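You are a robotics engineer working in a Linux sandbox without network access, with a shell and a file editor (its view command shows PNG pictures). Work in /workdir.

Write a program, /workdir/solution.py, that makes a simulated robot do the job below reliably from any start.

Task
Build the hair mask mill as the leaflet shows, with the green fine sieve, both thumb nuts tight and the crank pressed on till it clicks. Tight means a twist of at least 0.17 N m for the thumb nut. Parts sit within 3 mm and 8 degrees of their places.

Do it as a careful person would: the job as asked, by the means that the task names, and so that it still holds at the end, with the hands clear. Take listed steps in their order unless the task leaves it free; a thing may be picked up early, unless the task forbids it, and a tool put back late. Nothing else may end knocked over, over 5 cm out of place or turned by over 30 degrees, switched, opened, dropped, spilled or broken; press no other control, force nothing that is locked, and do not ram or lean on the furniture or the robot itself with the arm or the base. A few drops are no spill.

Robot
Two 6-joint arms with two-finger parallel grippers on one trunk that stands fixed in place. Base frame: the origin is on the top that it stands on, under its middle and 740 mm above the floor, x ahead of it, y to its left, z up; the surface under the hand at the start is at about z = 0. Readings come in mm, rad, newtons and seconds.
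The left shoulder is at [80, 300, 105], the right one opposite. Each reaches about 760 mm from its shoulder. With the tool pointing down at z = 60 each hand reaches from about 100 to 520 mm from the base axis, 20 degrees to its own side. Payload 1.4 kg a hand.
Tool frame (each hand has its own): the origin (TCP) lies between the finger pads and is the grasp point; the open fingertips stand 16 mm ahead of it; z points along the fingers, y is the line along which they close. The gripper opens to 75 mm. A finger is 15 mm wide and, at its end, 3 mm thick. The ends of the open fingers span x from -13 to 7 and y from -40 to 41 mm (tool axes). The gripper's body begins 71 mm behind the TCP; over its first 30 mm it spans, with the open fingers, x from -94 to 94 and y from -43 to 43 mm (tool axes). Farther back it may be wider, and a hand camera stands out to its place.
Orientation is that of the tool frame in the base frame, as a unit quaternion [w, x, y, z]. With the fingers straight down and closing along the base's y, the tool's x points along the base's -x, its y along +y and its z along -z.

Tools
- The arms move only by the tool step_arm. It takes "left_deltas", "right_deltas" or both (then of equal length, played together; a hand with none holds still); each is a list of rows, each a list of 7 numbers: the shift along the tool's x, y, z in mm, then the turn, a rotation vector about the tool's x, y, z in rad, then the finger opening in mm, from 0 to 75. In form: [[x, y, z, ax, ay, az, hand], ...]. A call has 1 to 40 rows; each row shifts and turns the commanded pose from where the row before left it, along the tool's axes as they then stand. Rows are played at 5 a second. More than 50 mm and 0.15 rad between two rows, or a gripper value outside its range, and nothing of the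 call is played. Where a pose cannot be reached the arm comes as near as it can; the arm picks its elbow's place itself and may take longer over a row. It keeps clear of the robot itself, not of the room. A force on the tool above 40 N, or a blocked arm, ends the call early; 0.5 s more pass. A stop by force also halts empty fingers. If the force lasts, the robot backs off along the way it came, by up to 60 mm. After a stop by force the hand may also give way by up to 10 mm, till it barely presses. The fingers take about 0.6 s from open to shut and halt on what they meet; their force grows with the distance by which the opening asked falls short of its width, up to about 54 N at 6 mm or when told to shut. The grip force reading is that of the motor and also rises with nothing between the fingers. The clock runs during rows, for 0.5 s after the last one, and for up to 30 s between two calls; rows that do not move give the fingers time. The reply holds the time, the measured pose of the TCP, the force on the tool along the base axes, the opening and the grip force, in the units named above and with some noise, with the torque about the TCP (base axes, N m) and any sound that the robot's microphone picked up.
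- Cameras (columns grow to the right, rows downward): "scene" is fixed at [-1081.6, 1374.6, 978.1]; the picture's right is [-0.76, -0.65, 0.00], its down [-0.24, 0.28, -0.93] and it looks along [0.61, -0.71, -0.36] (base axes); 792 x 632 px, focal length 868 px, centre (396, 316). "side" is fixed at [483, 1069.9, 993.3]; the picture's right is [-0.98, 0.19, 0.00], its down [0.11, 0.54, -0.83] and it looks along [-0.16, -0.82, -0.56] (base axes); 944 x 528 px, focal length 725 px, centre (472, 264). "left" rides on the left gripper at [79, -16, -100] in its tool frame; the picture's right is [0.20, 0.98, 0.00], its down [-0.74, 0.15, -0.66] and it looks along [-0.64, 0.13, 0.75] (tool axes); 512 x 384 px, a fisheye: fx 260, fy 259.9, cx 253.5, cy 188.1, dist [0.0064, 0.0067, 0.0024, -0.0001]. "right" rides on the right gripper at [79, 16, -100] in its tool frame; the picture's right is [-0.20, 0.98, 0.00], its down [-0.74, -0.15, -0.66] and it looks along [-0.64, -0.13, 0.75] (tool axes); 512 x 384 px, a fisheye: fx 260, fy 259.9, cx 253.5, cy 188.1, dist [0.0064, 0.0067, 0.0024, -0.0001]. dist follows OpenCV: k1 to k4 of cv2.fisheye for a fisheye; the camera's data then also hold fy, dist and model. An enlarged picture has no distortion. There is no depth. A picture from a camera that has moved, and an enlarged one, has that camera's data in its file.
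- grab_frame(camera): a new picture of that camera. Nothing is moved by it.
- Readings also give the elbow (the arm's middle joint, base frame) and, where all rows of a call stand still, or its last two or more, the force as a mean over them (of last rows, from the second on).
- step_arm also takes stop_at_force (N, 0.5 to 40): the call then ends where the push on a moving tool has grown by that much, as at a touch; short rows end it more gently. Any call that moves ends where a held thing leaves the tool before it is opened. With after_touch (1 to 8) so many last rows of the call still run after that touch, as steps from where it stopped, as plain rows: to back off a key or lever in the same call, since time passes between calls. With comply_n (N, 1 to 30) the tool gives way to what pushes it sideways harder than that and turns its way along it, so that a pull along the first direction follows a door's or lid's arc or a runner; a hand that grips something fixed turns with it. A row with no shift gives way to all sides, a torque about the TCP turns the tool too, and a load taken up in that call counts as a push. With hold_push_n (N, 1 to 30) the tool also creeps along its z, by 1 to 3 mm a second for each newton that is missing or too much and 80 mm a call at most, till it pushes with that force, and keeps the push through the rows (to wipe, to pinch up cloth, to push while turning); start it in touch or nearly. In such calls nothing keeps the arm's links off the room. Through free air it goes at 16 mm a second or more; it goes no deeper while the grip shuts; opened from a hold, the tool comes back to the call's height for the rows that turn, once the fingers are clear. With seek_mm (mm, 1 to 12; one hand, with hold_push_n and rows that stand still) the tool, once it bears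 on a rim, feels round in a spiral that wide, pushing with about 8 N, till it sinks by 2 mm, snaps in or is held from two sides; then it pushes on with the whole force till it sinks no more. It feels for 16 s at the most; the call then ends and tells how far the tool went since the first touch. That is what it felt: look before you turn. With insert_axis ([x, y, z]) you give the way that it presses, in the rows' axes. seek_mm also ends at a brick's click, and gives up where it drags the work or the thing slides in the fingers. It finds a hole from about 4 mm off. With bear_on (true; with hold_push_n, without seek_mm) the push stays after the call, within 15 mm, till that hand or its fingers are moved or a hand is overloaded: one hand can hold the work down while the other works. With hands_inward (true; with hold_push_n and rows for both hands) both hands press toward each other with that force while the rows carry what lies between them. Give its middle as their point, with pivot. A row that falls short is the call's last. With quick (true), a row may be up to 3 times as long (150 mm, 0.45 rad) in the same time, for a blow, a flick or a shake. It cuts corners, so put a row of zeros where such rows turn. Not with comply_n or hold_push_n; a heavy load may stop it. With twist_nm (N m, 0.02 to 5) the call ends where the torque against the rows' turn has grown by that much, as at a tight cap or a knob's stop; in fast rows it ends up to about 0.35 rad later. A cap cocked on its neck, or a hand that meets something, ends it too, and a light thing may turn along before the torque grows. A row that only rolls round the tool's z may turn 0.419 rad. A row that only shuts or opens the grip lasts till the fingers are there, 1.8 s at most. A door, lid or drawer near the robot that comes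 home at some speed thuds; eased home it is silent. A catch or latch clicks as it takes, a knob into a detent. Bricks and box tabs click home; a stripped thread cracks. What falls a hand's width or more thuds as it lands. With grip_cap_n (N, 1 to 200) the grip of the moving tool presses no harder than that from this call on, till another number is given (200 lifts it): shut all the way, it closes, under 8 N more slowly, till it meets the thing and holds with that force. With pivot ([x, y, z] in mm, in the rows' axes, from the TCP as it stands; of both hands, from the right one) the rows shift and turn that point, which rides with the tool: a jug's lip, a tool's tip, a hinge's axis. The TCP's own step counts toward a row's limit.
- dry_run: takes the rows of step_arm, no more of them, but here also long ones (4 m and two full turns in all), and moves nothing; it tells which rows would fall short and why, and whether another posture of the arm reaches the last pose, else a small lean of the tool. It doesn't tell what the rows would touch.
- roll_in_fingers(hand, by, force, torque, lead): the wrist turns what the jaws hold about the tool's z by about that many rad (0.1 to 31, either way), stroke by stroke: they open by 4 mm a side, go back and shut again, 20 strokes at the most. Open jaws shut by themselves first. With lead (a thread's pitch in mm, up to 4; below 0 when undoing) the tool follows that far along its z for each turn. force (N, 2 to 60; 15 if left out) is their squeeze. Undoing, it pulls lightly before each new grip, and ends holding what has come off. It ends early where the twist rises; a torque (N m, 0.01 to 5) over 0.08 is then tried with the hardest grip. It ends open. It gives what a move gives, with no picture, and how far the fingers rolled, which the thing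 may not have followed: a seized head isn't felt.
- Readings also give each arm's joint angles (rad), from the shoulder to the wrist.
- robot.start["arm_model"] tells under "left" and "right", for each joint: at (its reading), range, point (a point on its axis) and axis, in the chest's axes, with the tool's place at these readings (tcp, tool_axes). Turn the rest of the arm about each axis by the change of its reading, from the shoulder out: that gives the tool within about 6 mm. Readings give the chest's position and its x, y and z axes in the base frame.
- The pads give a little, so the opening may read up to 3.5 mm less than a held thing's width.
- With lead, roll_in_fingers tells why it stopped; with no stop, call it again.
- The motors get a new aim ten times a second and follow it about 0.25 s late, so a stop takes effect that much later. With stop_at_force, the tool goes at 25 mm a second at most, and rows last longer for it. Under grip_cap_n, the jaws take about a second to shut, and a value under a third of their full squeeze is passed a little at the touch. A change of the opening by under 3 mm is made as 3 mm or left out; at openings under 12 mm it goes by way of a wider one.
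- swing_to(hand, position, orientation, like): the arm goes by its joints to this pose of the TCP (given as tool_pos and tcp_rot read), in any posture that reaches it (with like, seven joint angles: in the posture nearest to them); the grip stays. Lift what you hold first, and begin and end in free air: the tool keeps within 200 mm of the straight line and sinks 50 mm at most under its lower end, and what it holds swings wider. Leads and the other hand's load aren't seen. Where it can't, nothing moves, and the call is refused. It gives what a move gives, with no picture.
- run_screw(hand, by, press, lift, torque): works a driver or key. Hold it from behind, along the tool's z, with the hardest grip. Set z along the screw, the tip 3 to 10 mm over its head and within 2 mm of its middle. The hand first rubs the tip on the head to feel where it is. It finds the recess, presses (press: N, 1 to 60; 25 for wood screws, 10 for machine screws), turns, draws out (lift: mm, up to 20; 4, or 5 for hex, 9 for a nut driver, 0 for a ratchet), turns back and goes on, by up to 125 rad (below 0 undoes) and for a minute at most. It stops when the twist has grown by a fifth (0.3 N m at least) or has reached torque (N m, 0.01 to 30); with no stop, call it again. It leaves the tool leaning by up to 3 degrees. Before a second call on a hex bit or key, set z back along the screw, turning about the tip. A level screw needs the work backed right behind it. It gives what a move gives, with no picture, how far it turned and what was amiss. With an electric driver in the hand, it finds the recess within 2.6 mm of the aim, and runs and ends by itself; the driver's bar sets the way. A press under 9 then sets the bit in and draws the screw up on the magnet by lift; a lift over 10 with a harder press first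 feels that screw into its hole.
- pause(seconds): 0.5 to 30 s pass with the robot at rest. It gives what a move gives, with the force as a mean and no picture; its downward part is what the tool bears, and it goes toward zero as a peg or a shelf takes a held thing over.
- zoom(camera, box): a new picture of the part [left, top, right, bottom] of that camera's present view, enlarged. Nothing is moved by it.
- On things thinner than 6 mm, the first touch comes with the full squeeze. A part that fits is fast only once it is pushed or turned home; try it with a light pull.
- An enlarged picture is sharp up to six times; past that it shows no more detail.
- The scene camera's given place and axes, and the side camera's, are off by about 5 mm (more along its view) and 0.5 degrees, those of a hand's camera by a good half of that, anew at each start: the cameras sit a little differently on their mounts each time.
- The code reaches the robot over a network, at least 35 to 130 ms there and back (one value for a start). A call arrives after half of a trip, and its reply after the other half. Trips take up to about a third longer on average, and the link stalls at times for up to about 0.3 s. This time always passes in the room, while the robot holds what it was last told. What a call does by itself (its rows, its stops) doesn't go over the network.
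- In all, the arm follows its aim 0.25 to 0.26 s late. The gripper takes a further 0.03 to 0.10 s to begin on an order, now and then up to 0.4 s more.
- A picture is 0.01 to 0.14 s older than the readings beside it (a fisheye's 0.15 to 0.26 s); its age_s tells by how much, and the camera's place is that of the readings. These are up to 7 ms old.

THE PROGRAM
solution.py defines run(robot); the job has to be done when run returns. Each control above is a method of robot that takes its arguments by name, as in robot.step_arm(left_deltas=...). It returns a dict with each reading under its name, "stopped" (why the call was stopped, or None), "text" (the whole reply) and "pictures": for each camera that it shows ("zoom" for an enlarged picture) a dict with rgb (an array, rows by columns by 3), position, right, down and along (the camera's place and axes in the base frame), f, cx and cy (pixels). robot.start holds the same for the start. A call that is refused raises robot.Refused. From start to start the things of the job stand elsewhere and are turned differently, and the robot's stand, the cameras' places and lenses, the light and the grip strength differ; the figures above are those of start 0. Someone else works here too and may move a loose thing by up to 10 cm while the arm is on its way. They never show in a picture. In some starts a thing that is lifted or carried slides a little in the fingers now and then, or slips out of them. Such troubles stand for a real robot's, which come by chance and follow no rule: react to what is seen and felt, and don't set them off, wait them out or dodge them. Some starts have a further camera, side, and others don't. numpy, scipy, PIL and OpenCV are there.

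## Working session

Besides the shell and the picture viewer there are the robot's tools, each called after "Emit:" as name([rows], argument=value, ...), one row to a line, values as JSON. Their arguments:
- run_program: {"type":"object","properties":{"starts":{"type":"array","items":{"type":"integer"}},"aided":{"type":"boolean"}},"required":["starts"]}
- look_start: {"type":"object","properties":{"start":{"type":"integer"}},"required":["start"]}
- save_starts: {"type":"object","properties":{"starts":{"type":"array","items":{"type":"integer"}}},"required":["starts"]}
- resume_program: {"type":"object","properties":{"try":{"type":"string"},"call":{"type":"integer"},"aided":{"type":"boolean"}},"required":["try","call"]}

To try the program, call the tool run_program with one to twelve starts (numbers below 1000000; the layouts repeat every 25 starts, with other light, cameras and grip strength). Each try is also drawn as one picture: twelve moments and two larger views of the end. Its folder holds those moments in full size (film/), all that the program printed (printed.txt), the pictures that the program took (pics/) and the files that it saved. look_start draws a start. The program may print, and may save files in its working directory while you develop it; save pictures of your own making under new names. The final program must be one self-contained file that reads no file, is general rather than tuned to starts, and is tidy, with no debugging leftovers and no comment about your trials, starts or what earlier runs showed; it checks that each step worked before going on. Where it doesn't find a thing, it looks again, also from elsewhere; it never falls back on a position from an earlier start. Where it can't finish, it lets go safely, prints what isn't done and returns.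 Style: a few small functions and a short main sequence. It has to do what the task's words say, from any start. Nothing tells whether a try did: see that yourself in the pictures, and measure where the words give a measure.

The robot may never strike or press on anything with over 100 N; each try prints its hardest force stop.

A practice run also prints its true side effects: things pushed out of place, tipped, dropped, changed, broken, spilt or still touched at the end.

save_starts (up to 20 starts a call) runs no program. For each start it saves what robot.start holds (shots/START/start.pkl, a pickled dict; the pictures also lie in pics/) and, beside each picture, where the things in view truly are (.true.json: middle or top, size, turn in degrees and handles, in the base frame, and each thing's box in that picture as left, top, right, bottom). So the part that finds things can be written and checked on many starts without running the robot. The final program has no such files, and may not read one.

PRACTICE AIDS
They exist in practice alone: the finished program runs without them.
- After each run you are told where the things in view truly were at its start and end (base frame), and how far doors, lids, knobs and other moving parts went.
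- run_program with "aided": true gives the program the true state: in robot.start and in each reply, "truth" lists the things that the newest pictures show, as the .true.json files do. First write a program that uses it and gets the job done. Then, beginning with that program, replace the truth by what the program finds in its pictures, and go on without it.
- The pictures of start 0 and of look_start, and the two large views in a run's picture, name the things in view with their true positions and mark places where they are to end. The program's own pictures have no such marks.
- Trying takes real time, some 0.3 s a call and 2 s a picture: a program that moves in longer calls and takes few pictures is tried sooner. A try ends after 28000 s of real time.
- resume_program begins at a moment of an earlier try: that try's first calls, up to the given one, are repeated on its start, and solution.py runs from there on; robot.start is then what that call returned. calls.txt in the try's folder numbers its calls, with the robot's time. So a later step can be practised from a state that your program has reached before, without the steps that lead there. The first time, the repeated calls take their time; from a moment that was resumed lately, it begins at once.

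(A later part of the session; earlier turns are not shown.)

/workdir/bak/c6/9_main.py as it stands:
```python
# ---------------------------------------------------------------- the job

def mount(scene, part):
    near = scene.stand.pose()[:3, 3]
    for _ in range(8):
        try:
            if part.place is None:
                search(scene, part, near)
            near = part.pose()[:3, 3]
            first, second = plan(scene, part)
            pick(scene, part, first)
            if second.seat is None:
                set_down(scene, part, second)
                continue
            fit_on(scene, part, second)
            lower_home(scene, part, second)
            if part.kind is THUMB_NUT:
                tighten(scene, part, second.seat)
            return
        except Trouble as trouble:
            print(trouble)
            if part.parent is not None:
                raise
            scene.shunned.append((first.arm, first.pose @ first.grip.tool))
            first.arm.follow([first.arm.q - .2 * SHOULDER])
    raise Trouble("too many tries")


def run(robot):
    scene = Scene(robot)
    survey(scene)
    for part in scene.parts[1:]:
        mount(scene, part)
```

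```bash
cd /workdir; cat src/5_arm.py src/6_scene.py
```

```text
# ---------------------------------------------------------------- arms
# Joints: azimuth, shoulder, elbow, wrist pitch, wrist side and roll.

LIMITS = np.array([[-2.58, -1.536, .6, -1.536, -1.535, -2.059], [2.58, 2.059, 3.054, 1.536, 1.535, 2.059]])
FLANGE = turn("y", np.pi / 2) @ shift(44, 0, 166.3)
STIFFNESS = np.array([80, 80, 80, 40, 10, 10]) * 1e3
FRICTION = np.array([.42, 1.1, 1.05, .87, .8, .75]) * DEG
JOINT_ERROR = np.array([1, 1, 1, 3, 2, 2.5]) * DEG
JOINT_PLAY = np.array([.15, .2, .2, .2, .15, .15]) * DEG
BASE_ERROR = spread(8, 4, 4, .4, .6, .5)
MOUNT_ERROR = spread(1.8, 1.8, 4, .25, .25, .25)
SUBSETS = np.array(list(itertools.product((0, 1), repeat=6))[1:])


def links(side, q):
    """The frames of the upper arm, the forearm, the wrist and the tool."""
    upper = shift(60, 300 * side, 105) @ turn("z", q[0]) @ shift(20) @ turn("y", q[1])
    fore = upper @ shift(z=264) @ turn("y", q[2] - np.pi / 2)
    wrist = fore @ shift(245, 0, 60) @ turn("y", q[3])
    return upper, fore, wrist, wrist @ shift(74) @ turn("z", q[4]) @ turn("x", q[5]) @ FLANGE


def joints(side, tool):
    """The joint angles that put the tool at a pose, or None."""
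    flange = tool @ inv(FLANGE)
    x, y, z = flange[:3, 3] - [60, 300 * side, 105]
    azimuth = np.arctan2(y, x)
    M = turn("z", -azimuth) @ flange
    pitch = np.arctan2(-M[2, 0], M[0, 0])
    r, z = np.hypot(x, y) - 20 - 74 * np.cos(pitch), z + 74 * np.sin(pitch)
    forearm = np.hypot(245, 60)
    cosine = (r * r + z * z - 264 ** 2 - forearm ** 2) / (2 * 264 * forearm)
    if abs(cosine) > 1:
        return None
    bend = np.arccos(cosine)
    shoulder = np.arctan2(r, z) - np.arctan2(forearm * np.sin(bend), 264 + forearm * cosine)
    elbow = bend + np.arctan2(60, 245)
    return np.array([azimuth, shoulder, elbow, pitch - shoulder - elbow + np.pi / 2,
                     np.arcsin(np.clip(M[1, 0], -1, 1)), np.arctan2(-M[1, 2], M[1, 1])])


def leeway(q):
    """How far the joints are from their nearest limit."""
    return -1. if q is None else min((q - LIMITS[0]).min(), (LIMITS[1] - q).min())


def between(a, b, step):
    """Evenly spaced joint angles after a, up to b."""
    count = max(1, int(np.ceil(norm(b - a) / step)))
    return [a + (b - a) * k / count for k in range(1, count + 1)]


class Arm:
    """One arm as its motors see it, with a joint servo that works against the friction."""

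    def __init__(self, robot, name, side, belief):
        self.robot, self.name, self.side, self.belief = robot, name, side, belief
        self.errors = np.array([belief.add(e) for e in (JOINT_ERROR, JOINT_PLAY, BASE_ERROR, MOUNT_ERROR)])
        self.slots, self.seen_at = self.errors.ravel(), np.zeros(6)
        self.lag, self.kick = np.array([-FRICTION, FRICTION]), np.full((2, 6), .15 * DEG)
        self.sounds = []
        self.read(robot.start)
        self.opening = min(self.width, 75.)
        start = robot.start["pictures"][name]
        camera = shift(*start["position"])
        camera[:3, :3] = Rotation.from_matrix(np.c_[start["right"], start["down"], start["along"]]).as_matrix()
        self.mount, self.lens = inv(self.tool(self.q)) @ camera, Picture(start, self)
        self.reset_aim()

    def tool(self, q):
        """Where the motors believe the tool to be."""
        return links(self.side, q)[3]

    def base(self, x):
        return about((60, 300 * self.side, 0), twist(x[self.errors[2]]))

    def frames(self, x, q):
        """Where the links truly are at these readings."""
        return self.base(x) @ links(self.side, q + x[self.errors[0]] + x[self.errors[1]])

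    def pose(self, x=None, q=None):
        return self.frames(self.belief.x if x is None else x, self.q if q is None else q)[3]

    def camera(self, x, q=None):
        return self.pose(x, q) @ self.mount @ twist(x[self.errors[3]])

    def reading(self, tool):
        """The readings at which the tool truly has a pose, or None."""
        x = self.belief.x
        q = joints(self.side, inv(self.base(x)) @ tool)
        return None if q is None else q - x[self.errors[0]] - x[self.errors[1]]

    def reach(self, tool):
        """Like reading, but the tool leans outward where the wrist cannot bend or the elbow cannot stretch enough."""
        axis = unit(np.cross(tool[:3, 3] - [60, 300 * self.side, 0], [0, 0, 1]))

        def leaning(angle):
            q = self.reading(about(tool[:3, 3], twist([0, 0, 0, *axis * angle])) @ tool)
            return q, q is not None and min(q[2] - LIMITS[0, 2], LIMITS[1, 3] - q[3]) > 1.5 * DEG

        (q, enough), low, high = leaning(0), 0, 32 * DEG
        if not enough:
            while high - low > .3 * DEG:
                middle = (low + high) / 2
                low, high = (low, middle) if leaning(middle)[1] else (middle, high)
            q = leaning(high)[0]
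        return q if leeway(q) > 0 else None

    def drift(self, q):
        """What is known of the joints' play fades as they move."""
        self.belief.fade(self.errors[1], np.exp(-np.sqrt(norm(q - self.seen_at)) * 1.5), JOINT_PLAY)
        self.seen_at = q

    def read(self, reply):
        """Take the joint angles from the readings; the tool's position is the finest of them."""
        T = shift(*reply[self.name + "_tool_pos"])
        T[:3, :3] = Rotation.from_quat(np.roll(reply[self.name + "_tcp_rot"], -1)).as_matrix()
        self.angles = list(reply[self.name + "_joint angles"])
        q = (np.delete(self.angles, 2) - [0, 0, 0, 0, np.pi / 2, 0]) * [-self.side, 1, 1, 1, self.side, -self.side]
        weight = np.array([1, 1, 1, .01, .01, .01]) ** -1. * 10
        J = slopes(lambda v: untwist(inv(T) @ self.tool(v)) * weight, q)
        self.q = q - np.linalg.solve(J.T @ J + 1e6 * np.eye(6), J.T @ (untwist(inv(T) @ self.tool(q)) * weight))
        self.width = reply[self.name + "_gripper_width"]
        self.sounds += [str(reply["heard"])] if "heard" in reply else []
        self.drift(self.q)

    def reset_aim(self, *retreats):
        """Aim in absolute terms at the first retreat that is accepted, or stay; rows only count from the last aim."""
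        for q in (*retreats, self.q):
            self.aim = np.clip(q, LIMITS[0] + DEG, LIMITS[1] - DEG)
            T = self.tool(self.aim)
            orientation = np.roll(Rotation.from_matrix(T[:3, :3]).as_quat(), 1).tolist()
            with contextlib.suppress(self.robot.Refused):
                return self.read(self.robot.swing_to(hand=self.name, position=T[:3, 3].tolist(),
                                                     orientation=orientation, like=self.angles))

    def rows(self, path, opening):
        return [[*untwist(inv(self.tool(a)) @ self.tool(b)).tolist(), opening] for a, b in zip(path, path[1:])]

    def allows(self, corners, opening):
        """Whether the robot would let the arm go through some joint angles without meeting itself."""
        corners = [self.aim, *np.clip(corners, LIMITS[0] + DEG, LIMITS[1] - DEG)]
        step = max(.08, norm(np.diff(corners, axis=0), axis=1).sum() / (40 - len(corners)))
        path = [self.aim] + [q for a, b in zip(corners, corners[1:]) for q in between(a, b, step)]
        with contextlib.suppress(self.robot.Refused):
            return "fall short" not in self.robot.dry_run(**{self.name + "_deltas": self.rows(path, float(opening))})["text"]
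        return True

    def send(self, aims, opening=None, **options):
        """Play joint aims, one to a row. Tells whether a twist that was asked for ended them."""
        self.opening = self.opening if opening is None else float(np.clip(opening, 0, 75))
        path = [self.aim]
        for aim in np.clip(aims, LIMITS[0] + .2 * DEG, LIMITS[1] - .2 * DEG):
            row = self.rows([path[-1], aim], 0)[0]
            path += between(path[-1], aim, norm(aim - path[-1]) / max(norm(row[:3]) / 45, norm(row[3:]) / .14, .5) + 1e-9)
        for k in range(0, len(path) - 1, 40):
            reply = self.robot.step_arm(**{self.name + "_deltas": self.rows(path[k:k + 41], self.opening)}, **options)
            self.read(reply)
            self.aim = path[k:k + 41][-1]
            stopped = reply["stopped"] or "out of reach" in reply["text"] and "out of reach"
            if stopped and "torque grew" not in stopped:
                self.reset_aim(*path[:norm(path - self.q, axis=1).argmin()][-2:-5:-1])
                raise Trouble(f"the {self.name} arm was stopped: {stopped}")
            if "twist_nm" in options:
                self.reset_aim()
            if stopped:
                return True
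        return False

    def lead(self, motion, least=.1 * DEG):
        """How far the aim has to be ahead of each joint for a motion; the middle of its play for none."""
        return np.where(motion > least, self.lag[1], np.where(motion < -least, self.lag[0], self.lag.mean(0)))

    def follow(self, corners, opening=None, speed=.13, ease=.012, learn=True, **options):
        """Move through a list of joint angles, ease off at the end, and learn how far each joint trails."""
        if any(q is None for q in corners):
            raise Trouble(f"the {self.name} arm cannot reach that far")
        corners = np.array([self.q, *corners])
        marks = np.r_[0, np.cumsum(norm(np.diff(corners, axis=0), axis=1))]
        left = [0., ease]
        while left[-1] < marks[-1]:
            left.append(left[-1] + min(speed, ease + .6 * left[-1]))
        path = np.array([np.interp(marks[-1] - np.array(left[::-1]), marks, column) for column in corners.T]).T
        heading, aims = np.zeros(6), []
        for k in range(1, len(path)):
            ahead = path[min(k + 2, len(path) - 1)] - path[k - 1]
            heading = np.where(abs(ahead) > .1 * DEG, ahead, heading)
            aims.append(path[k] + self.lead(heading))
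        resisted = self.send(aims + aims[-1:], opening, **options)
        if learn:
            short = np.clip(path[-1] - self.q, -.5 * DEG, .5 * DEG) * (heading != 0)
            self.lag += np.where([heading < 0, heading > 0], .5, .2) * short
        return resisted

    def glide(self, *tools, **options):
        """Move the tool slowly along straight lines."""
        path = []
        for a, b in zip((self.pose(), *tools), tools):
            step = untwist(inv(a) @ b)
            count = int(max(norm(step[:3]) / 12, norm(step[3:]) / .1)) + 1
            path += [self.reach(a @ twist(step * k / count)) for k in range(1, count + 1)]
        self.follow(path, **{"speed": .05, **options})

    def rise(self, height):
        """Lift the tool straight up by a height, or as far as it goes."""
        tops = [shift(z=z) @ self.pose() for z in np.arange(height, 0, -5)]
        self.glide(*[top for top in tops if self.reach(top) is not None][:1])

    def nudge(self, step):
        """Move some joints a little with a short pulse; the friction then holds them."""
        goal, ways = self.q + step, np.array([step < 0, step > 0])
        pulse = goal + self.lead(step, 0) + np.sign(step) * (self.kick * ways).sum(0)
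        self.send([pulse, pulse, goal + self.lag.mean(0)])
        self.kick += ways * .6 * np.clip(np.sign(step) * (goal - self.q), -.4 * DEG, .4 * DEG)

    def error(self, q, goal, nose, weights):
        """How far a point that rides with the tool, and the tool's turn, are from where a goal pose has them."""
        T = self.pose(None, q)
        return np.r_[apply(T - goal, nose), untwist(T @ inv(goal))[3:]] * weights

    def miss(self, *target):
        return norm(self.error(self.q, *target))

    def settle(self, goal, nose, weights, tolerance):
        """Nudge the joints towards a goal pose, as few at a time as will do, since each one scatters."""
        for _ in range(16):
            miss = self.error(self.q, goal, nose, weights)
            if norm(miss) < tolerance:
                break
            J = slopes(lambda q: self.error(q, goal, nose, weights), self.q)
            steps = [-np.linalg.solve(M.T @ M + 400 * np.eye(6), M.T @ miss) for M in J * SUBSETS[:, None]]
            self.nudge(min(steps, key=lambda step: norm(miss + J @ step) ** 2 + norm(J * (step != 0) * .12 * DEG) ** 2
                           + 1e3 * (leeway(self.q + step) < min(DEG, leeway(self.q)))))

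    def press(self, force):
        """Push straight down through the give of the joints."""
        J = slopes(lambda q: untwist(self.pose(None, q) @ inv(self.pose())), self.q)
        J[:3] = slopes(lambda q: self.pose(None, q)[:3, 3], self.q)
        aim = self.q - J[2] * force / STIFFNESS + self.lead(np.linalg.solve(J, -np.eye(6)[2] * 2))
        self.send(between(self.aim, aim, .015) + [aim] * 2)

    def relax(self):
        """Aim at where the joints are."""
        self.send(between(self.aim, self.q + self.lag.mean(0), .04))

    def grip(self, opening, **options):
        """Move the fingers while the joints stay where they are."""
        self.relax()
        self.send([self.aim] * 2, opening, **options)

    def picture(self, points=None):
        """A plain picture, or an enlarged one round some points."""
        if points is None:
            return Picture(self.robot.grab_frame(camera=self.name)["pictures"][self.name], self)
        pixels = self.lens.project(apply(inv(self.camera(self.belief.x)), points))
        half = np.clip(np.ptp(pixels, axis=0).max() / 2 + 14, 44, 150)
        centre = np.clip((pixels.min(0) + pixels.max(0)) / 2, half, self.lens.size - half)
        return self.zoom(np.r_[centre - half, centre + half])

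    def zoom(self, frame):
        return Picture(self.robot.zoom(camera=self.name, box=[int(v) for v in frame])["pictures"]["zoom"], self)
# ---------------------------------------------------------------- the scene

MODEL_ERROR = np.diag(spread(.1, .1, .1, .1, .1, .1) ** 2)
FAIR_FIT, GOOD_FIT = .33, .42
CELLS = np.moveaxis(np.mgrid[-20:760:10, -880:760:10, 4:480:10], 0, -1).astype(float)
ON_TABLE = spread(100, 100, .2, .15, .15, 20)


class Part:
    """A part of the mill. It lies on the table, or its parent is the stand or the arm that holds it."""

    def __init__(self, kind, belief):
        self.kind, self.shape, self.belief = kind, kind.shape, belief
        self.own, self.parent, self.place, self.score = belief.add(ON_TABLE), None, None, 1.
        self.size = belief.add(np.array([.15 / min(self.shape.radius, 50)]))

    @property
    def slots(self):
        return np.r_[self.own, self.parent.slots] if self.parent else self.own

    def pose(self, x=None):
        x = self.belief.x if x is None else x
        T = about(apply(self.place, self.shape.middle), twist(x[self.own])) @ self.place
        return self.parent.pose(x) @ T if self.parent else T

    def put(self, parent, place, sigmas):
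        self.parent, self.place = parent, place
        self.belief.fade(self.own, 0, sigmas)

    def hand_over(self, parent, sigmas):
        """Tie the part to another parent where it is, and allow for a little movement."""
        belief = self.belief
        T, before = belief.predict(self.pose, self.slots, belief.x)
        self.parent, self.place, belief.x[self.own] = parent, inv(parent.pose()) @ T if parent else T, 0
        after, F = belief.predict(self.pose, self.slots, belief.x)[1], np.eye(len(belief.x))
        F[self.own] += np.linalg.solve(after[:, self.own], before - after)
        belief.P = F @ belief.P @ F.T
        belief.loosen(self.own, sigmas)

    def seen_in(self, picture):
        """The part's pose in a camera's frame as a function of the corrections, and the slots that matter."""
        def model(x):
            T = inv(picture.arm.camera(x, picture.q)) @ self.pose(x)
            return shift(*apply(T, self.shape.middle) * -x[self.size]) @ T

        return model, np.union1d(picture.arm.slots, np.r_[self.slots, self.size])

    def gap(self, T, U):
        return norm(apply(T - U, [[0, 0, 0], self.shape.middle]), axis=1).max()

    def twin(self, T, reference):
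        """Of the poses that look the same as T, the one nearest to the reference."""
        R = inv(T) @ reference
        angle = np.arctan2(R[1, 0] - R[0, 1], R[0, 0] + R[1, 1])
        step = 2 * np.pi / self.kind.folds if self.kind.folds else 1e-6
        return T @ turn("z", np.round(angle / step) * step)


def patches(tint):
    """The outline of each tinted patch, and how far it reaches in the directions of the compass."""
    for level in (.5, .75, 1, 1.25, 1.5):
        mask = cv2.morphologyEx((tint > level).astype(np.uint8), cv2.MORPH_CLOSE, np.ones((3, 3)))
        outlines, nesting = cv2.findContours(mask, cv2.RETR_CCOMP, cv2.CHAIN_APPROX_NONE)
        for k, outline in enumerate(outlines):
            if len(outline) > 14 and nesting[0, k, 3] < 0:
                yield (outline[:, 0] @ COMPASS.T).max(0) + .5, outline


def share_around(mask, outline):
    """How much of a band round an outline lies in a mask."""
    inside = cv2.fillConvexPoly(np.zeros(mask.shape, np.uint8), cv2.convexHull(outline), 1)
    return mask[cv2.dilate(inside, np.ones((17, 17))) > cv2.dilate(inside, np.ones((7, 7)))].mean()


def guesses(part, picture):
    """(Quality, pose) for each way that the part on the table would explain a patch of its colour."""
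    camera, wood = picture.arm.camera(part.belief.x, picture.q), picture.wood(-.25)
    for reach, outline in patches(part.kind.tint(*picture.colours)):
        pixel = reach @ COMPASS * 2 / len(COMPASS)
        ray, reach = camera[:3, :3] @ picture.ray(pixel), reach - COMPASS @ pixel
        for rest in part.kind.rests:
            middle = apply(rest, part.shape.patch).mean(0)
            distance = (middle[2] - camera[2, 3]) / min(ray[2], -.01)
            if distance > 700 or not .3 < reach.mean() * distance / picture.focal[0] / part.shape.radius < 1.5:
                continue
            spot = camera[:3, 3] + distance * ray - [0, 0, middle[2]]
            poses = np.array([shift(*spot) @ turn("z", a) @ shift(-middle[0], -middle[1]) @ rest
                              for a in np.arange(0, 360, 6) * DEG])
            seen = inv(camera) @ poses
            points = part.shape.patch @ seen[:, :3, :3].transpose(0, 2, 1) + seen[:, None, :3, 3]
            miss = (picture.project(points) @ COMPASS.T).max(1) - COMPASS @ pixel - reach
            off = miss @ COMPASS * 2 / len(COMPASS)
            miss -= off @ COMPASS.T
            error = np.hypot(miss.std(1), .4 * miss.mean(1)) / (.6 + .04 * reach.mean())
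            for k in {error[:30].argmin(), 30 + error[30:].argmin()} if part.kind.folds == 1 else [error.argmin()]:
                back = camera[:3, :3] @ picture.ray(pixel - off[k])
                move = back * distance * ray[2] / back[2] - distance * ray
                if error[k] < 2:
                    yield share_around(wood, outline) * np.exp(-.5 * error[k] ** 2), shift(*move) @ poses[k]


class Scene:
    """The arms and the parts, and what the cameras tell about them."""

    def __init__(self, robot):
        self.belief = Filter()
        self.arms = [Arm(robot, "right", -1, self.belief), Arm(robot, "left", 1, self.belief)]
        self.parts = [Part(kind, self.belief) for kind in KIT]
        self.stand, self.shunned = self.parts[0], []
        self.room, self.free = cKDTree([[0, 0, -99]]), np.zeros(CELLS.shape[:3], bool)

    def known(self):
        lost = [part for part in self.parts if part.place is None]
        return [part for part in self.parts if part not in lost and part.parent not in lost]

    def mounted(self):
        return [part for part in self.parts if part is self.stand or part.parent is self.stand]

    def screens(self, picture, part):
        """What may hide a part in a picture, with its pose in the camera's frame."""
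        x = self.belief.x
        eye, tool = inv(picture.arm.camera(x, picture.q)), picture.arm.pose(x, picture.q)
        sight = unit(apply(eye @ part.pose(), part.shape.middle))
        things = [(fingers(round(picture.width)), eye @ tool), (BODY, eye @ tool)]
        things += [(other.shape, eye @ other.pose()) for other in self.known() if other is not part]
        return [(shape, T) for shape, T in things
                if norm(np.cross(apply(T, shape.middle), sight)) < shape.radius + part.shape.radius]

    def fit(self, part, pictures, starts=()):
        """The best plausible fit of a part to pictures from one place, begun where it is expected and at starts."""
        pictures[0].arm.drift(pictures[0].q)
        expected, J = self.belief.predict(*part.seen_in(pictures[0]), self.belief.x)
        S = J @ self.belief.P @ J.T + MODEL_ERROR
        stiffness, screens = np.linalg.inv(S), self.screens(pictures[0], part)

        def surprise(T, slack):
            v = untwist(inv(expected) @ T)
            return v @ np.linalg.solve(S + np.diag(slack ** 2), v)

        reach = np.clip(2 * np.sqrt(np.trace(S[:3, :3]) / 2), 1.5, min(6, part.shape.radius / 4))
        starts = [expected] + [part.twin(expected @ inv(part.pose()) @ T, expected) for T in starts]
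        fits = [fit_edges(pictures, part.shape, T, expected, stiffness, screens, reach)
                for T in starts if surprise(T, spread(3, 3, 3, 3, 3, 6)) < 30]
        return max((fit for fit in fits if surprise(fit.pose, np.zeros(6)) < 40),
                   key=lambda fit: fit.score, default=Fit(expected))

    def observe(self, part, pictures, starts=(), jump=None, doubt=.06, least=FAIR_FIT):
        """Correct the belief by a part's edges, allowing for a jump if that fits clearly better. Tells whether they were seen."""
        fit = self.fit(part, pictures, starts)
        if jump is not None and fit.score < max(part.score - .05, GOOD_FIT + .03):
            before = self.belief.P.copy()
            self.belief.loosen(part.own, jump)
            others = [shift(*step) @ part.pose() for step in np.r_[np.eye(3), -np.eye(3)] * jump[:3]]
            moved = self.fit(part, pictures, [*starts, *others])
            better = moved.score > max(fit.score + max(doubt, 1.2 / np.sqrt(moved.count)), GOOD_FIT)
            fit, self.belief.P = (moved, self.belief.P) if better else (fit, before)
        if fit.score > least:
            part.score = fit.score
            self.belief.update(*part.seen_in(pictures[0]), fit, MODEL_ERROR)
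        return fit.score > least

    def sightings(self, part, picture):
        """(Weight, pose) for each free place on the table where a picture seems to show a part."""
        taken, found = [other.pose() for other in self.known() if other is not part and not other.parent], []
        for quality, T in sorted(guesses(part, picture), key=lambda guess: -guess[0]):
            if quality > .1 and all(part.gap(T, U) > 8 for U in taken):
                taken.append(T)
                part.put(None, T, ON_TABLE)
                found.append((np.sqrt(quality) * (self.fit(part, [picture]).score - GOOD_FIT), T))
        return [(weight, T) for weight, T in found if weight > 0]

    def find(self, part, pictures):
        """Search pictures for a part on the table and take the place that they agree on most."""
        found, near = [self.sightings(part, picture) for picture in pictures], max(12, .4 * part.shape.radius)
        ranked = [(weight + sum(max((w for w, U in some if part.gap(T, U) < near), default=0) for some in found), k, T)
                  for k, some in enumerate(found) for weight, T in some]
        part.place = None
        if ranked:
            _, first, T = max(ranked, key=lambda entry: entry[0])
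            part.put(None, part.twin(T, turn("z", -90 * DEG)) if part is self.stand else T, ON_TABLE)
            for k in sorted(range(len(pictures)), key=lambda k: (k != first, not found[k])):
                self.observe(part, [pictures[k]], [U for _, U in found[k]])
        return bool(ranked)

    def balance(self, pictures):
        """Learn the colour that each camera sees the wood in."""
        spots = box(np.arange(100, 450, 10), np.arange(-300, 300, 10), [0])
        for arm in self.arms:
            colours = []
            for picture in (picture for picture in pictures if picture.arm is arm):
                X = apply(inv(arm.camera(self.belief.x, picture.q)), spots)
                colours += list(picture.rgb[tuple(picture.project(X[picture.shows(X)]).astype(int).T[::-1])])
            colours = np.array(colours, float)
            arm.wood = np.median(colours[colours[:, 1] > .7 * np.percentile(colours[:, 1], 75)], 0)

    def meet_fingers(self, picture):
        """Learn how a camera sits on its hand from a picture of the open fingers."""
        arm = picture.arm

        def model(x):
            return inv(arm.mount @ twist(x[arm.errors[3]]))

        expected, J = self.belief.predict(model, arm.errors[3], self.belief.x)
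        stiffness = np.linalg.inv(J @ self.belief.P @ J.T + MODEL_ERROR)
        fit = max((fit_edges([picture], fingers(round(picture.width, 1)), shift(*off) @ expected, expected, stiffness, (), 2.5)
                   for off in box((-3, 0, 3), (-3, 0, 3), (-5, 0, 5))), key=lambda fit: fit.score)
        if fit.score > .36:
            self.belief.update(model, arm.errors[3], fit, 9 * MODEL_ERROR)
        return fit.score > .36

    def carve(self, pictures):
        """Map the other things in the room: they may be wherever no camera saw past to the bare table."""
        cells, free = CELLS, self.free
        for picture in pictures:
            X = apply(inv(picture.arm.camera(self.belief.x, picture.q)), cells[:, :, :30])
            shown = picture.shows(X)
            free[:, :, :30][shown] |= picture.table()[tuple(picture.project(X[shown]).astype(int).T[::-1])]
        footprints = np.concatenate([apply(part.pose(), part.shape.points)[:, :2] for part in self.known()])
        free[cKDTree(footprints).query(cells[:, :, 0, :2])[0] < 28] = True
        x, y, z = np.moveaxis(cells, -1, 0)
        free |= (x < 140) & (abs(y) < 400) & (z > 110) & ((abs(y) > 25) | (x > 45 - .3 * z))  # over the robot's own feet
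        solid = ~np.logical_or.accumulate(free, axis=2)
        self.room = cKDTree(cells[solid & ~binary_erosion(solid, border_value=1)])
```

```bash
cd /workdir; cat src/7_planning.py src/9_main.py
```

```text
# ---------------------------------------------------------------- planning

def balls(xs, ys, zs, radius):
    return np.array([(*centre, radius) for centre in box(xs, ys, zs)], float)


LINK_BALLS = (balls([0], [0], (170, 220, 264), 42), balls((50, 100, 150, 200, 245), [0], [60], 36),
              np.r_[balls((0, 40, 74), [0], [0], 36), balls([74], [0], (45, 80), 32)])
BODY_BALLS = np.r_[balls((-80, -55, -30, -5), (-38, -13, 13, 38), [-85], 14), balls((40, 65), (-10, 10), [-105], 15),
                   balls([92], (-16, 16), [-112], 19), balls([-44], [0], (-115, -145), 32)]
FINGER_PLANES = [block.hull.equations for block in finger_blocks(1, 0)]
RAISED, PARKED = np.array([[0, -.6, 1.95, 1.3, 0, 0], [0, -.6, 1.4, 1.4, 0, 0]])
SHOULDER = np.eye(6)[1]
BLOCKED, DETOUR = 30, 5
HOVER = 4
SHUN_RANGE = spread(20, 20, 20, 13, 13, 13)


def folding(side, q):
    """How far the hand is from where the robot no longer lets it come nearer to its own shoulder and upper arm."""
    upper, _, _, tool = links(side, q)
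    X = apply(inv(upper) @ tool, [[65, -20 * side, -156], [-39, 0, -150], [94, -16 * side, -112]])
    nearest = np.clip(X, [[12, 0, 70], [12, 0, 70], [0, 0, 0]], [[12, 0, 264], [12, 0, 264], [0, 0, 60]])
    return (norm(X - nearest, axis=1) - [76, 142, 95]).min()


class Space:
    """What an arm has to keep clear of while it handles a part."""

    def __init__(self, scene, arm, part=None):
        self.scene, self.arm = scene, arm
        lying = [other for other in scene.known() if other is not part and other.parent is not arm]
        self.points = np.concatenate([apply(other.pose(), other.shape.points[::2]) for other in lying] + [[[0, 0, -99]]])
        self.tree = cKDTree(self.points)
        self.partner = self.balls(scene.arms[arm is scene.arms[0]], PARKED, 40)[1]

    def balls(self, arm, q, opening):
        """The tool's pose, and balls that cover the arm down to the roots of the fingers."""
        frames = arm.frames(self.scene.belief.x, q)
        hand = np.r_[BODY_BALLS, balls((-75, -50, -25, -2), (-opening / 2 - 15, opening / 2 + 15), [-66], 12)]
        return frames[3], np.concatenate([np.c_[apply(T, B[:, :3]), B[:, 3]] for T, B in zip(frames, (*LINK_BALLS, hand))])

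    def crowding(self, q, opening, width, margin, load=np.zeros((0, 3))):
        """0 where the arm, its fingers between two openings and a load have room; BLOCKED where they touch."""
        tool, B = self.balls(self.arm, q, opening)
        X = apply(inv(tool), self.points[abs(self.points - tool[:3, 3]).max(1) < 100])
        X[:, 1] = abs(X[:, 1]) - np.clip(abs(X[:, 1]) - 1, width / 2, opening / 2)
        tips = apply(tool, np.r_[box((-6, 7), (-opening / 2 - 2, opening / 2 + 2), [FINGERTIP]), load])
        near = min((X @ E[:, :3].T + E[:, 3]).max(1).min(initial=99) for E in FINGER_PLANES)
        near = min(near, self.tree.query(tips, distance_upper_bound=50)[0].min())
        body = min((self.tree.query(B[:, :3], distance_upper_bound=90)[0] - B[:, 3]).min(), (B[:, 2] - B[:, 3]).min())
        room = (self.scene.room.query(np.r_[B[:, :3], tips], distance_upper_bound=90)[0] - np.r_[B[:, 3], tips[:, 0] * 0]).min()
        partner = (norm(B[:, None, :3] - self.partner[:, :3], axis=2) - B[:, 3:] - self.partner[:, 3]).min()
        fold = folding(self.arm.side, q)
        ratios = np.array([near / margin, tips[:, 2].min() / margin if margin > 10 else 1, body / (margin + 12),
                           room / (margin + 15), partner / 60, fold / 30])
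        return 3 * (np.maximum(1 - ratios, 0) ** 2).sum() + 6 * (fold < 0) + BLOCKED * (min(near, body, tips[:, 2].min()) < .3)

    def route(self, goal, opening):
        """Corners of a roomy way to some joint angles: up by the shoulder, across and down."""
        load = np.vstack([np.zeros((0, 3))] + [apply(inv(self.arm.pose()) @ part.pose(), part.shape.points[::25])
                                               for part in self.scene.known() if part.parent is self.arm])
        start, lifts = self.arm.q, (0, .15, .3, .5)
        routes = [[start - a * SHOULDER, goal - b * SHOULDER, goal] for a in lifts for b in lifts]
        routes += [[start - a * SHOULDER, np.r_[start[0], RAISED[1:4], start[4:]], np.r_[goal[0], RAISED[1:4], goal[4:]],
                    goal - a * SHOULDER, goal] for a in lifts[1:3]]

        def cost(route):
            path = [q for a, b in zip([start, *route], route) if norm(a - b) for q in between(a, b, .07)]
            return sum(.05 + self.crowding(q, opening, opening, 25, load) for q in path)

        for route in sorted((route for route in routes if min(map(leeway, route[1:])) > -DEG), key=cost):
            if self.arm.allows(route, opening):
                return route
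        raise Trouble(f"the {self.arm.name} arm finds no way")


@dataclass
class Hold:
    """An arm holding a part at a pose, which may be that of a seat on the stand."""
    arm: Arm
    grip: Grip
    pose: np.ndarray
    cost: float
    seat: np.ndarray = None


def headroom(part, pose, grip):
    """How far the tool has to rise for the fingertips to clear a part."""
    return apply(pose, part.shape.points)[:, 2].max() - apply(pose @ grip.tool, [0, 0, FINGERTIP])[2] + 15


def holds(spaces, part, pose, ways, rise=0):
    """For each (arm, grip), the best way to hold a part at a pose and to lift it all but straight by rise."""
    best, turns = {}, part.kind.folds or 24
    for arm, grip in ways:
        options = []
        for k in range(turns):
            T = pose @ turn("z", 2 * np.pi * k / turns)
            T = T @ grip.tilt if grip.tilt is not None and upright(T) else T
            q = arm.reading(T @ grip.tool)
            if leeway(q) > -3 * DEG and q[3] > 1 or leeway(q) > 2 * DEG:
                room = min(leeway(q), leeway(arm.reading(shift(z=rise) @ T @ grip.tool))) if rise else leeway(q)
                options.append((grip.cost + 4 * max(1 - room / (12 * DEG), 0) ** 2 + .1 * norm(q[4:]) ** 2, T))
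        least = BLOCKED
        for cost, T in sorted(options, key=lambda option: option[0]):
            cost += sum(weight * np.exp(-.5 * norm(untwist(inv(U) @ T @ grip.tool) / SHUN_RANGE) ** 2)
                        for other, U, weight in spaces[arm].scene.shunned if other is arm)
            if cost < least:
                qs = [arm.reach(shift(z=z) @ T @ grip.tool) for z in np.linspace(0, max(headroom(part, T, grip), rise + 15), 3)]
                cost += max(BLOCKED if q is None else spaces[arm].crowding(q, grip.opening, grip.width, 6) for q in qs)
            if cost < least:
                least, best[arm, grip] = cost, Hold(arm, grip, T, cost)
    return best


def leading(options, count):
    """The cheapest few holds of each arm."""
    keys = sorted(options, key=lambda key: options[key].cost)
    return {key: options[key] for arm in {arm for arm, _ in keys} for key in [k for k in keys if k[0] is arm][:count]}


def cheapest(picks, puts):
    """The best pair of holds with one arm and grip, and its cost."""
    pairs = [(picks[key].cost + puts[key].cost, picks[key], puts[key]) for key in picks if key in puts]
    return min(pairs, key=lambda pair: pair[0], default=(np.inf, None, None))


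def upright(pose):
    return pose[2, 2] > .85


def raises(grip):
    """Whether a grip on a lying part can set it upright without the hand meeting the table."""
    return (grip.tilt @ grip.tool)[2, 2] < -.65


def resting(part, pose):
    """The way of lying on the table that a pose is nearest to."""
    return max(part.kind.rests, key=lambda rest: rest[2, :3] @ pose[2, :3])


def free_seats(scene, part):
    taken = [other.place[:3, 3] for other in scene.mounted() if other is not part and other.kind is part.kind]
    return [seat for seat in part.kind.seats if all(norm(seat[:3, 3] - spot) > 20 for spot in taken)]


def free_spots(space, part):
    """Places on the table with room for a part, those between it and the stand first."""
    scene = space.scene
    spots = np.array(box(np.arange(140, 520, 35), np.arange(-560, 400, 35), [4]), float)
    room = np.minimum(scene.room.query(spots)[0], cKDTree(space.points * [1, 1, 0]).query(spots)[0]) - part.shape.radius
    way = norm(spots - part.pose()[:3, 3], axis=1) + 1.5 * norm(spots - scene.stand.pose()[:3, 3], axis=1)
    order = np.argsort(way - 6 * np.minimum(room, 60))
    return spots[order[room[order] > 18]] * [1, 1, 0]


def detour(spaces, part, picks, rest, goals, best):
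    """Better a (cost, pick, put) by a stop on the table, in a rest from which one of the goal holds follows."""
    picks, goals = leading(picks, 4), leading(goals, 4)
    least = [min(hold.cost for hold in options.values()) for options in (picks, goals)]
    for count, spot in enumerate(free_spots(next(iter(spaces.values())), part)[:80]):
        if best[0] < sum(least) + DETOUR + 1 + count / 6:
            break
        for yaw in np.arange(0, 360 / part.kind.folds, 30) * DEG if part.kind.folds else [0]:
            pose = shift(*spot) @ turn("z", yaw) @ shift(*-apply(rest, part.shape.middle)[:2]) @ rest
            cost, pick, put = cheapest(picks, holds(spaces, part, pose, picks))
            if cost + DETOUR + least[1] < best[0]:
                cost += DETOUR + min(cheapest(holds(spaces, part, pose, goals), goals)[0], least[1] + BLOCKED)
                best = min(best, (cost, pick, put), key=lambda option: option[0])
    return best


def plan(scene, part):
    """How to pick a part and where to put it: on a seat, or else on the table from where it can go on. Or None."""
    spaces, pose, puts = {arm: Space(scene, arm, part) for arm in scene.arms}, part.pose(), {}
    ways, spares, tumbles = (list(itertools.product(scene.arms, grips))
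                             for grips in (part.kind.grips, part.kind.spares, part.kind.tumbles))
    picks = holds(spaces, part, pose, ways + spares if upright(pose) else tumbles)
    for seat in free_seats(scene, part):
        for key, hold in holds(spaces, part, scene.stand.pose() @ seat, ways, part.kind.mouths[0][0] + HOVER).items():
            hold.seat = seat
            puts[key] = min(hold, puts.get(key, hold), key=lambda hold: hold.cost)
    if not picks or not puts:
        return None
    raising = {key: hold for key, hold in picks.items() if upright(pose) or raises(key[1])}
    best = detour(spaces, part, raising, np.eye(4), puts, cheapest(picks, puts)) if raising else (np.inf, None, None)
    if not upright(pose):
        goals = {(arm, grip): Hold(arm, grip, None, 2 * DETOUR) for arm, grip in tumbles
                 if raises(grip) and (pose @ grip.tool)[2, 2] < 0}
        best = detour(spaces, part, picks, resting(part, pose), goals, best)
    return best[1] and best[1:]


def longest_stroke(scene, nut):
    """The hold and the headings of the longest roomy turn round a nut on its stud."""
    options = []
    for arm, grip in itertools.product(scene.arms, nut.kind.grips):
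        space, centre = Space(scene, arm, nut), nut.pose()[:3, 3]
        headings = np.arctan2(centre[1] - 300 * arm.side, centre[0] - 60) + np.arange(-105, 106, 7) * DEG
        qs = [arm.reading(shift(*centre) @ turn("z", heading) @ grip.tool) for heading in headings]
        roomy = [leeway(q) > 3 * DEG and space.crowding(q, grip.opening, grip.width, 3) < 1.5 for q in qs]
        for ok, run in itertools.groupby(range(len(qs)), roomy.__getitem__):
            run = list(run)
            if ok and len(run) > 4:
                sway = np.ptp([qs[k][:3] for k in run], axis=0).sum()
                options.append((Hold(arm, grip, None, 15 * sway - len(run)), headings[run]))
    if not options:
        raise Trouble("no room to turn the thumb nut")
    return min(options, key=lambda option: option[0].cost)
# ---------------------------------------------------------------- the job

def retry(step, *arguments):
    """Carry out a step, up to three times."""
    for left in (2, 1, 0):
        try:
            return step(*arguments)
        except Trouble as trouble:
            if not left:
                raise
            print(f"Trying again: {trouble}.")


def recover(scene, part, first, second):
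    """After a mishap, get the part back to where it was picked, or note that it is lost, and free the hand."""
    arm = first.arm
    if part.parent is scene.stand:
        with contextlib.suppress(Trouble):
            grasp(scene, part, second)
    if part.parent is arm and arm.width > EMPTY:
        arm.rise(45)
        return set_down(scene, part, first)
    if part.parent is not None:
        part.parent = part.place = None
    with contextlib.suppress(Trouble):
        arm.grip(first.grip.opening)
        arm.rise(45)


def move(scene, part, first, second):
    """Pick a part and put it on a seat or on the table. Tells whether it sits on a seat."""
    hold = first
    try:
        pick(scene, part, first)
        hold = second
        if second.seat is None:
            set_down(scene, part, second)
        else:
            fit_on(scene, part, second)
            lower_home(scene, part, second)
        return second.seat is not None
    except Trouble as trouble:
        print(f"Trying again: {trouble}.")
        if hold.arm.width > EMPTY or part.parent is None:
            scene.shunned.append((hold.arm, hold.pose @ hold.grip.tool, 8))
        retry(recover, scene, part, first, second)
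        return False


def mount(scene, part):
    """Bring a part to a seat on the stand, if need be by way of other places on the table. Gives the seat."""
    near = WORKPLACE
    for _ in range(12):
        for thing in (scene.stand, part):
            if thing.place is None:
                retry(search, scene, thing, near)
        near, holds = part.pose()[:3, 3], choose(scene, part)
        if holds is None:
            part.place = None
        elif move(scene, part, *holds):
            return holds[1].seat
    raise Trouble(f"the {part.kind.name} could not be fitted")


def fasten(scene, nut, seat):
    """Tighten a nut; after a mishap the hand comes off it again."""
    if scene.stand.place is None:
        search(scene, scene.stand, WORKPLACE)
    hold, headings = longest_stroke(scene, nut)
    try:
        tighten(scene, nut, seat, hold, headings)
    finally:
        hold.arm.grip(NUT_OPENING)
        hold.arm.rise(26)


def withdraw(scene, arm):
    """Put down what a hand still holds, and park it."""
    for part in scene.known():
        if part.parent is arm:
            with contextlib.suppress(Trouble):
                arm.glide(shift(z=-apply(part.pose(), part.shape.points)[:, 2].min()) @ arm.pose(), stop_at_force=15)
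            arm.grip(arm.width + 15)
            part.hand_over(None, NUDGED)
            arm.rise(60)
    park(scene, arm)


def run(robot):
    scene = Scene(robot)
    todo = scene.parts[1:]
    try:
        retry(survey, scene)
        while todo:
            seat = mount(scene, todo[0])
            if todo[0].kind is THUMB_NUT:
                retry(fasten, scene, todo[0], seat)
            todo.pop(0)
    except (Trouble, robot.Refused) as trouble:
        print(f"Stopped: {trouble}.")
    for arm in scene.arms:
        with contextlib.suppress(Trouble):
            retry(withdraw, scene, arm)
    print(f"Not done: {', '.join(part.kind.name for part in todo)}." if todo else "The mill is built.")
```

```bash
cd /workdir; cat src/8_skills.py
```

```text
# ---------------------------------------------------------------- moving and looking

VIEWS = np.array([[-.05, -.24, 1.72, 1.37, .66, .82], [.82, .1, 1.07, 1.3, .45, 1.46], [.71, -.02, 1.78, .41, .46, 1.89],
                  [-.14, -.06, 1.73, 1.24, .58, 1.93], [.42, -.36, 1.98, 1.38, .56, 1.92],
                  [.16, -.81, 2.09, 1.08, -.49, 1.7], [.38, -.18, 1.92, 1.39, -.81, -1.7]])
WORKPLACE = np.array([300., -100, 0])
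FREE, EMPTY = 1e3, 2.5
NUDGED = spread(4, 4, .2, .15, .15, 6)
PITCH, TIGHT, NUT_OPENING = 1., .26, 33
SLID = spread(2.5, 2.5, 2.5, 5, 5, 5)


def park(scene, arm):
    if norm(arm.q - PARKED) > .1:
        arm.follow(Space(scene, arm).route(PARKED, arm.opening))


def travel(scene, arm, goal, opening=None):
    """Go through free air to some joint angles, after the other arm has made room."""
    if goal is None:
        raise Trouble(f"the {arm.name} arm cannot reach that far")
    park(scene, scene.arms[arm is scene.arms[0]])
    arm.follow(Space(scene, arm).route(goal, max(arm.opening, opening or 0)), opening)


def admissible(scene, part, hold):
    """Whether the robot would let an arm come down to a hold and stir there without meeting itself."""
    arm, tool = hold.arm, hold.pose @ hold.grip.tool
    park(scene, scene.arms[arm is scene.arms[0]])
    top, q = (arm.reach(shift(z=z) @ tool) for z in (headroom(part, hold.pose, hold.grip), 0))
    stirs = q + 1.5 * DEG * np.r_[np.eye(6)[:4], -np.eye(6)[:4]]
    return arm.allows([*(np.r_[a[0], PARKED[1:4], a[4:]] for a in (arm.q, q)), top, *stirs], hold.grip.opening)


def choose(scene, part):
    """The best plan for a part that the robot admits, or None."""
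    for _ in range(25):
        holds = plan(scene, part)
        barred = [hold for hold in holds or () if not admissible(scene, part, hold)]
        if not barred:
            return holds
        scene.shunned += [(hold.arm, hold.pose @ hold.grip.tool, 25) for hold in barred]


def views(scene):
    return [(arm, view * [-arm.side, 1, 1, 1, -arm.side, -arm.side]) for arm in scene.arms for view in VIEWS]


def survey(scene):
    """Find all parts and map the room."""
    pictures = []
    for arm in scene.arms[::-1]:
        arm.follow([arm.q - .35 * SHOULDER, RAISED])
        scene.meet_fingers(arm.zoom([150, 110, 370, 260]))
    for arm in scene.arms:
        for view in (view for other, view in views(scene) if other is arm):
            arm.follow([view], 0)
            pictures.append(arm.picture())
        arm.follow([PARKED])
    scene.balance(pictures)
    for part in scene.parts:
        scene.find(part, pictures)
    scene.carve(pictures)


def search(scene, part, near):
    """Look for a part from one viewpoint after another, those that show a place best first."""
    def remoteness(entry):
        X = apply(inv(entry[0].camera(scene.belief.x, entry[1])), near)
        return norm(X) * (1 + 2 * (1 - unit(X)[2])) + 150 * (norm(entry[0].q - PARKED) < .1)

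    pictures = []
    for arm, view in sorted(views(scene), key=remoteness):
        travel(scene, arm, view, 0)
        pictures.append(arm.picture())
        if len(pictures) in (2, 4, 8, 14) and scene.find(part, pictures):
            return scene.carve(pictures)
    raise Trouble(f"the {part.kind.name} was not found")


def look(arm, part, *more):
    """A plain picture, and one enlarged round a part and some more points."""
    return [arm.picture(), arm.picture(np.vstack([apply(part.pose(), part.shape.points), *more]))]


def spot(scene, arm, part):
    """Look closely at a part that is to be picked up, and give up if it is not where it was."""
    before, pictures = part.pose(), look(arm, part)
    if len(part.kind.rests) > 1 or not scene.observe(part, pictures, jump=NUDGED):
        scene.find(part, pictures)
    if part.place is None or part.gap(part.pose(), before) > 15:
        raise Trouble(f"the {part.kind.name} is not where it was")


# ---------------------------------------------------------------- handling

def gripping(part, hold, rise=0.):
    """The tool's pose for a hold on a part where it is now, or straight over it."""
    return shift(z=rise) @ part.twin(part.pose(), hold.pose) @ hold.grip.tool


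def grasp(scene, part, hold):
    """Sink the open fingers round a part and shut them."""
    arm, grip = hold.arm, hold.grip
    arm.glide(gripping(part, hold))
    arm.settle(gripping(part, hold), [0, 0, FINGERTIP - 4], np.array([1, 1, 1, 25, 25, 25]), 1.5)
    arm.grip(0, grip_cap_n=part.kind.squeeze)
    if not -4.5 < arm.width - grip.width < 2.5:
        raise Trouble(f"the fingers missed the {part.kind.name}")
    held, arm.sounds = inv(part.pose()) @ gripping(part, hold), []
    part.hand_over(arm, spread(.7, 2, .7, 2, 2, 2))
    scene.belief.insist(lambda x: inv(arm.pose(x)) @ part.pose(x) @ held, part.slots, spread(FREE, .3, FREE, .7, FREE, .7))


def pick(scene, part, hold):
    """Take a part from the table."""
    arm, rise = hold.arm, headroom(part, hold.pose, hold.grip)
    travel(scene, arm, arm.reach(gripping(part, hold, rise)), hold.grip.opening)
    spot(scene, arm, part)
    arm.glide(gripping(part, hold, rise - 5), gripping(part, hold, 6))
    if not scene.observe(part, look(arm, part), jump=NUDGED):
        raise Trouble(f"the {part.kind.name} is no longer between the fingers")
    grasp(scene, part, hold)
    arm.rise(20)
    watch(scene, part, look(arm, part))


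def watch(scene, part, pictures):
    """See how a part sits in the fingers."""
    if part.parent.width < EMPTY:
        raise Trouble(f"the {part.kind.name} has slipped out of the fingers")
    scene.belief.loosen(part.own, spread(.15, .05, .15, .1, .4, .1))
    scene.observe(part, pictures, jump=SLID) or scene.observe(part, pictures, jump=3 * SLID)


def watch_stand(scene, pictures):
    """See where the stand is, by itself and by what is on it."""
    if not any([scene.observe(part, pictures, jump=NUDGED if part is scene.stand else None) for part in scene.mounted()]):
        scene.find(scene.stand, pictures)
        raise Trouble("the stand is not where it was")


def carrying(part, pose):
    """The tool's pose that brings a held part to a pose."""
    return pose @ inv(part.pose()) @ part.parent.pose()


def let_go(part, hold, parent, sigmas):
    """Open the fingers and rise clear of the part."""
    arm = hold.arm
    arm.grip(hold.grip.opening)
    part.hand_over(parent, sigmas)
    arm.rise(headroom(part, hold.pose, hold.grip))


def set_down(scene, part, hold):
    """Put a held part on the table."""
    arm = hold.arm
    pose = matching(part, hold.pose, hold)
    travel(scene, arm, arm.reach(carrying(part, shift(z=25) @ pose)))
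    watch(scene, part, look(arm, part))
    arm.glide(carrying(part, shift(z=-2) @ pose))
    let_go(part, hold, None, NUDGED)
    pose = part.pose() @ inv(hold.grip.tilt) if upright(pose) and hold.grip.tilt is not None else part.pose()
    rest = resting(part, pose)
    pose = pose @ inv(rest)
    part.put(None, shift(*pose[:2, 3]) @ turn("z", np.arctan2(pose[1, 0], pose[0, 0])) @ rest, ON_TABLE)


def matching(part, pose, hold):
    """Of the poses that look the same as a pose, the one that has the tool as planned."""
    return part.twin(pose, hold.pose @ hold.grip.tool @ inv(hold.arm.pose()) @ part.pose())


def line_up(scene, part, hold, seat, mouth, guide, tolerance):
    """Bring a held part just over a mouth, so that the shoulder alone can sink it in. Gives the way down."""
    arm, stand = hold.arm, scene.stand
    for attempt in range(6):
        pose = matching(part, stand.pose() @ shift(z=mouth) @ seat, hold)
        pictures = look(arm, part, apply(pose, part.shape.points))
        watch(scene, part, pictures)
        watch_stand(scene, pictures)
        pose = matching(part, stand.pose() @ shift(z=mouth) @ seat, hold)
        if guide is not stand:
            axis = guide.pose()
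            pose[:2, 3] = apply(axis, [0, 0, pose[2, 3] - axis[2, 3]])[:2]
        q, nose = arm.reach(carrying(part, pose)), (inv(arm.pose()) @ part.pose())[:3, 3]
        if q is None:
            raise Trouble(f"the {part.kind.name} cannot be brought to its seat")
        down = SHOULDER / norm(pose[:2, 3] - arm.frames(scene.belief.x, q)[0, :2, 3])
        goal = arm.pose(None, q - HOVER * down)
        weights = np.array([1, 1, .3, 12, 12, {0: 5, 2: 50}.get(part.kind.folds, 15)])
        if arm.miss(goal, nose, weights) < tolerance * (1.3 + .15 * attempt):
            break
        if arm.miss(goal, nose, weights) > 3:
            arm.glide(goal)
        arm.settle(goal, nose, weights, tolerance)
    return q, down


def height(scene, part, seat):
    """How far a part is above its seat."""
    return (inv(scene.stand.pose() @ seat) @ part.pose())[2, 3]


def thread(scene, part, hold, seat, mouth, guide, tolerance):
    """Lower a held part through a mouth; where it catches on the rim, lift it and line it up anew."""
    arm, depth = hold.arm, min(mouth + 1, 8)
    for _ in range(5):
        q, down = line_up(scene, part, hold, seat, mouth, guide, tolerance)
        arm.follow([arm.q + down * (height(scene, part, seat) - mouth + depth)], speed=.02, learn=False)
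        pictures = look(arm, part)
        watch(scene, part, pictures)
        watch_stand(scene, pictures)
        if height(scene, part, seat) < mouth - 2.5:
            return
        arm.follow([arm.q - down * (HOVER + 2)], learn=False)
    raise Trouble(f"the {part.kind.name} does not go on")


def fit_on(scene, part, hold):
    """Bring a held part over the stand and in through its mouths."""
    arm, stand, seat = hold.arm, scene.stand, hold.seat

    def aim(rise):
        return carrying(part, matching(part, stand.pose() @ shift(z=rise) @ seat, hold))

    entry = max(part.kind.mouths[0][0], 125 - seat[2, 3]) + 15
    travel(scene, arm, arm.reach(aim(entry)))
    pictures = look(arm, part, apply(stand.pose(), box((-POST_X, POST_X), [0], [STUD_TOP])))
    watch(scene, part, pictures)
    watch_stand(scene, pictures)
    for mouth, name, tolerance in part.kind.mouths:
        arm.glide(aim(mouth + HOVER + 2))
        thread(scene, part, hold, seat, mouth, next(other for other in scene.parts if other.kind.name == name), tolerance)


def lower_home(scene, part, hold):
    """Lower a part that is on its guide the rest of the way, and let it go."""
    arm = hold.arm

    def left():
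        return height(scene, part, hold.seat) - part.kind.proud

    if left() > 1:
        pose = matching(part, scene.stand.pose() @ hold.seat, hold)
        pose[:3, 3] = part.pose()[:3, 3] - [0, 0, left() + 1]
        arm.glide(carrying(part, pose), speed=.03, learn=False)
    if part.kind.snaps:
        return press_home(scene, part, hold)
    if left() > 4:
        arm.press(6)
    if left() > 4:
        raise Trouble(f"the {part.kind.name} does not go down")
    let_go(part, hold, scene.stand, NUDGED)
    if not seated(scene, arm, part, hold.seat):
        raise Trouble(f"the {part.kind.name} does not sit on its seat")


def press_home(scene, part, hold):
    """Press a held part on, harder and harder, until it clicks, and let it go."""
    for force in (7, 13, 18, 23, 28, 32):
        hold.arm.press(force)
        if any("snap" in sound or "click" in sound for sound in hold.arm.sounds):
            let_go(part, hold, scene.stand, NUDGED)
            if not seated(scene, hold.arm, part, hold.seat):
                print(f"The {part.kind.name} has clicked, but was not seen to sit straight.")
            return
    hold.arm.relax()
    raise Trouble(f"the {part.kind.name} does not click")


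def seated(scene, arm, part, seat):
    """Look whether a part sits on its seat, or as far above it as it goes by itself."""
    proud = part.kind.proud
    place = part.twin(shift(z=proud) @ seat, inv(scene.stand.pose()) @ part.pose())
    part.put(scene.stand, place, spread(.7, .7, .4 + .2 * proud, .7, .7, 3))
    scene.belief.loosen(scene.stand.own, spread(.7, .7, 0, 0, 0, .5))
    pictures = look(arm, part)
    scene.observe(scene.stand, pictures, jump=NUDGED)
    seen = scene.observe(part, pictures, jump=SLID, doubt=.12, least=part.kind.faintest)
    off = untwist(inv(part.twin(scene.stand.pose() @ place, part.pose())) @ part.pose())
    return seen and off[2] < 2 and norm(off[3:]) < (7 + proud) * DEG


def tighten(scene, nut, seat, hold, headings):
    """Run a nut down its stud, stroke by stroke, until it sits on the bar and twice resists a firm twist."""
    arm, grip, sweep = hold.arm, hold.grip, np.ptp(headings) / (2 * np.pi)

    def tool(heading, rise=0.):
        return shift(*nut.pose()[:3, 3]) @ shift(z=rise) @ turn("z", heading) @ grip.tool

    def measure():
        scene.belief.loosen(nut.own, spread(.05, .05, .3, .1, .1, 0))
        watch_stand(scene, look(arm, nut))
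        return height(scene, nut, seat)

    travel(scene, arm, arm.reach(tool(headings[-1], 26)), NUT_OPENING)
    heights, stops = [measure()], 0
    arm.glide(tool(headings[-1], 20), tool(headings[-1]))
    while len(heights) < 4 + 2 / sweep or heights[-1] < heights[-int(2 / sweep) - 3] - .7:
        arm.grip(0, grip_cap_n=48 if heights[-1] < 1.3 + sweep * PITCH else 22)
        if abs(arm.width - grip.width) > 3:
            raise Trouble("the fingers missed the thumb nut")
        path = [arm.reading(tool(a, PITCH * (a - headings[-1]) / (2 * np.pi) - .3)) for a in headings[::-1]]
        tight = arm.follow(path, ease=.1, learn=False, twist_nm=TIGHT)
        stops = stops + 1 if tight else 0
        if stops > 1 and heights[-1] < 1.5:
            return
        arm.grip(NUT_OPENING)
        nut.place = shift(z=-np.clip(heights[-1], 0, sweep * PITCH / 2)) @ nut.place
        now = np.arctan2(*(arm.pose() @ inv(grip.tool))[1::-1, 0])
        arm.follow([arm.reading(tool(a)) for a in headings if np.sin(a - now) > 0 or a == headings[-1] or not tight],
                   ease=.04, learn=False)
        heights.append(measure())
    raise Trouble("the thumb nut does not run down")
```

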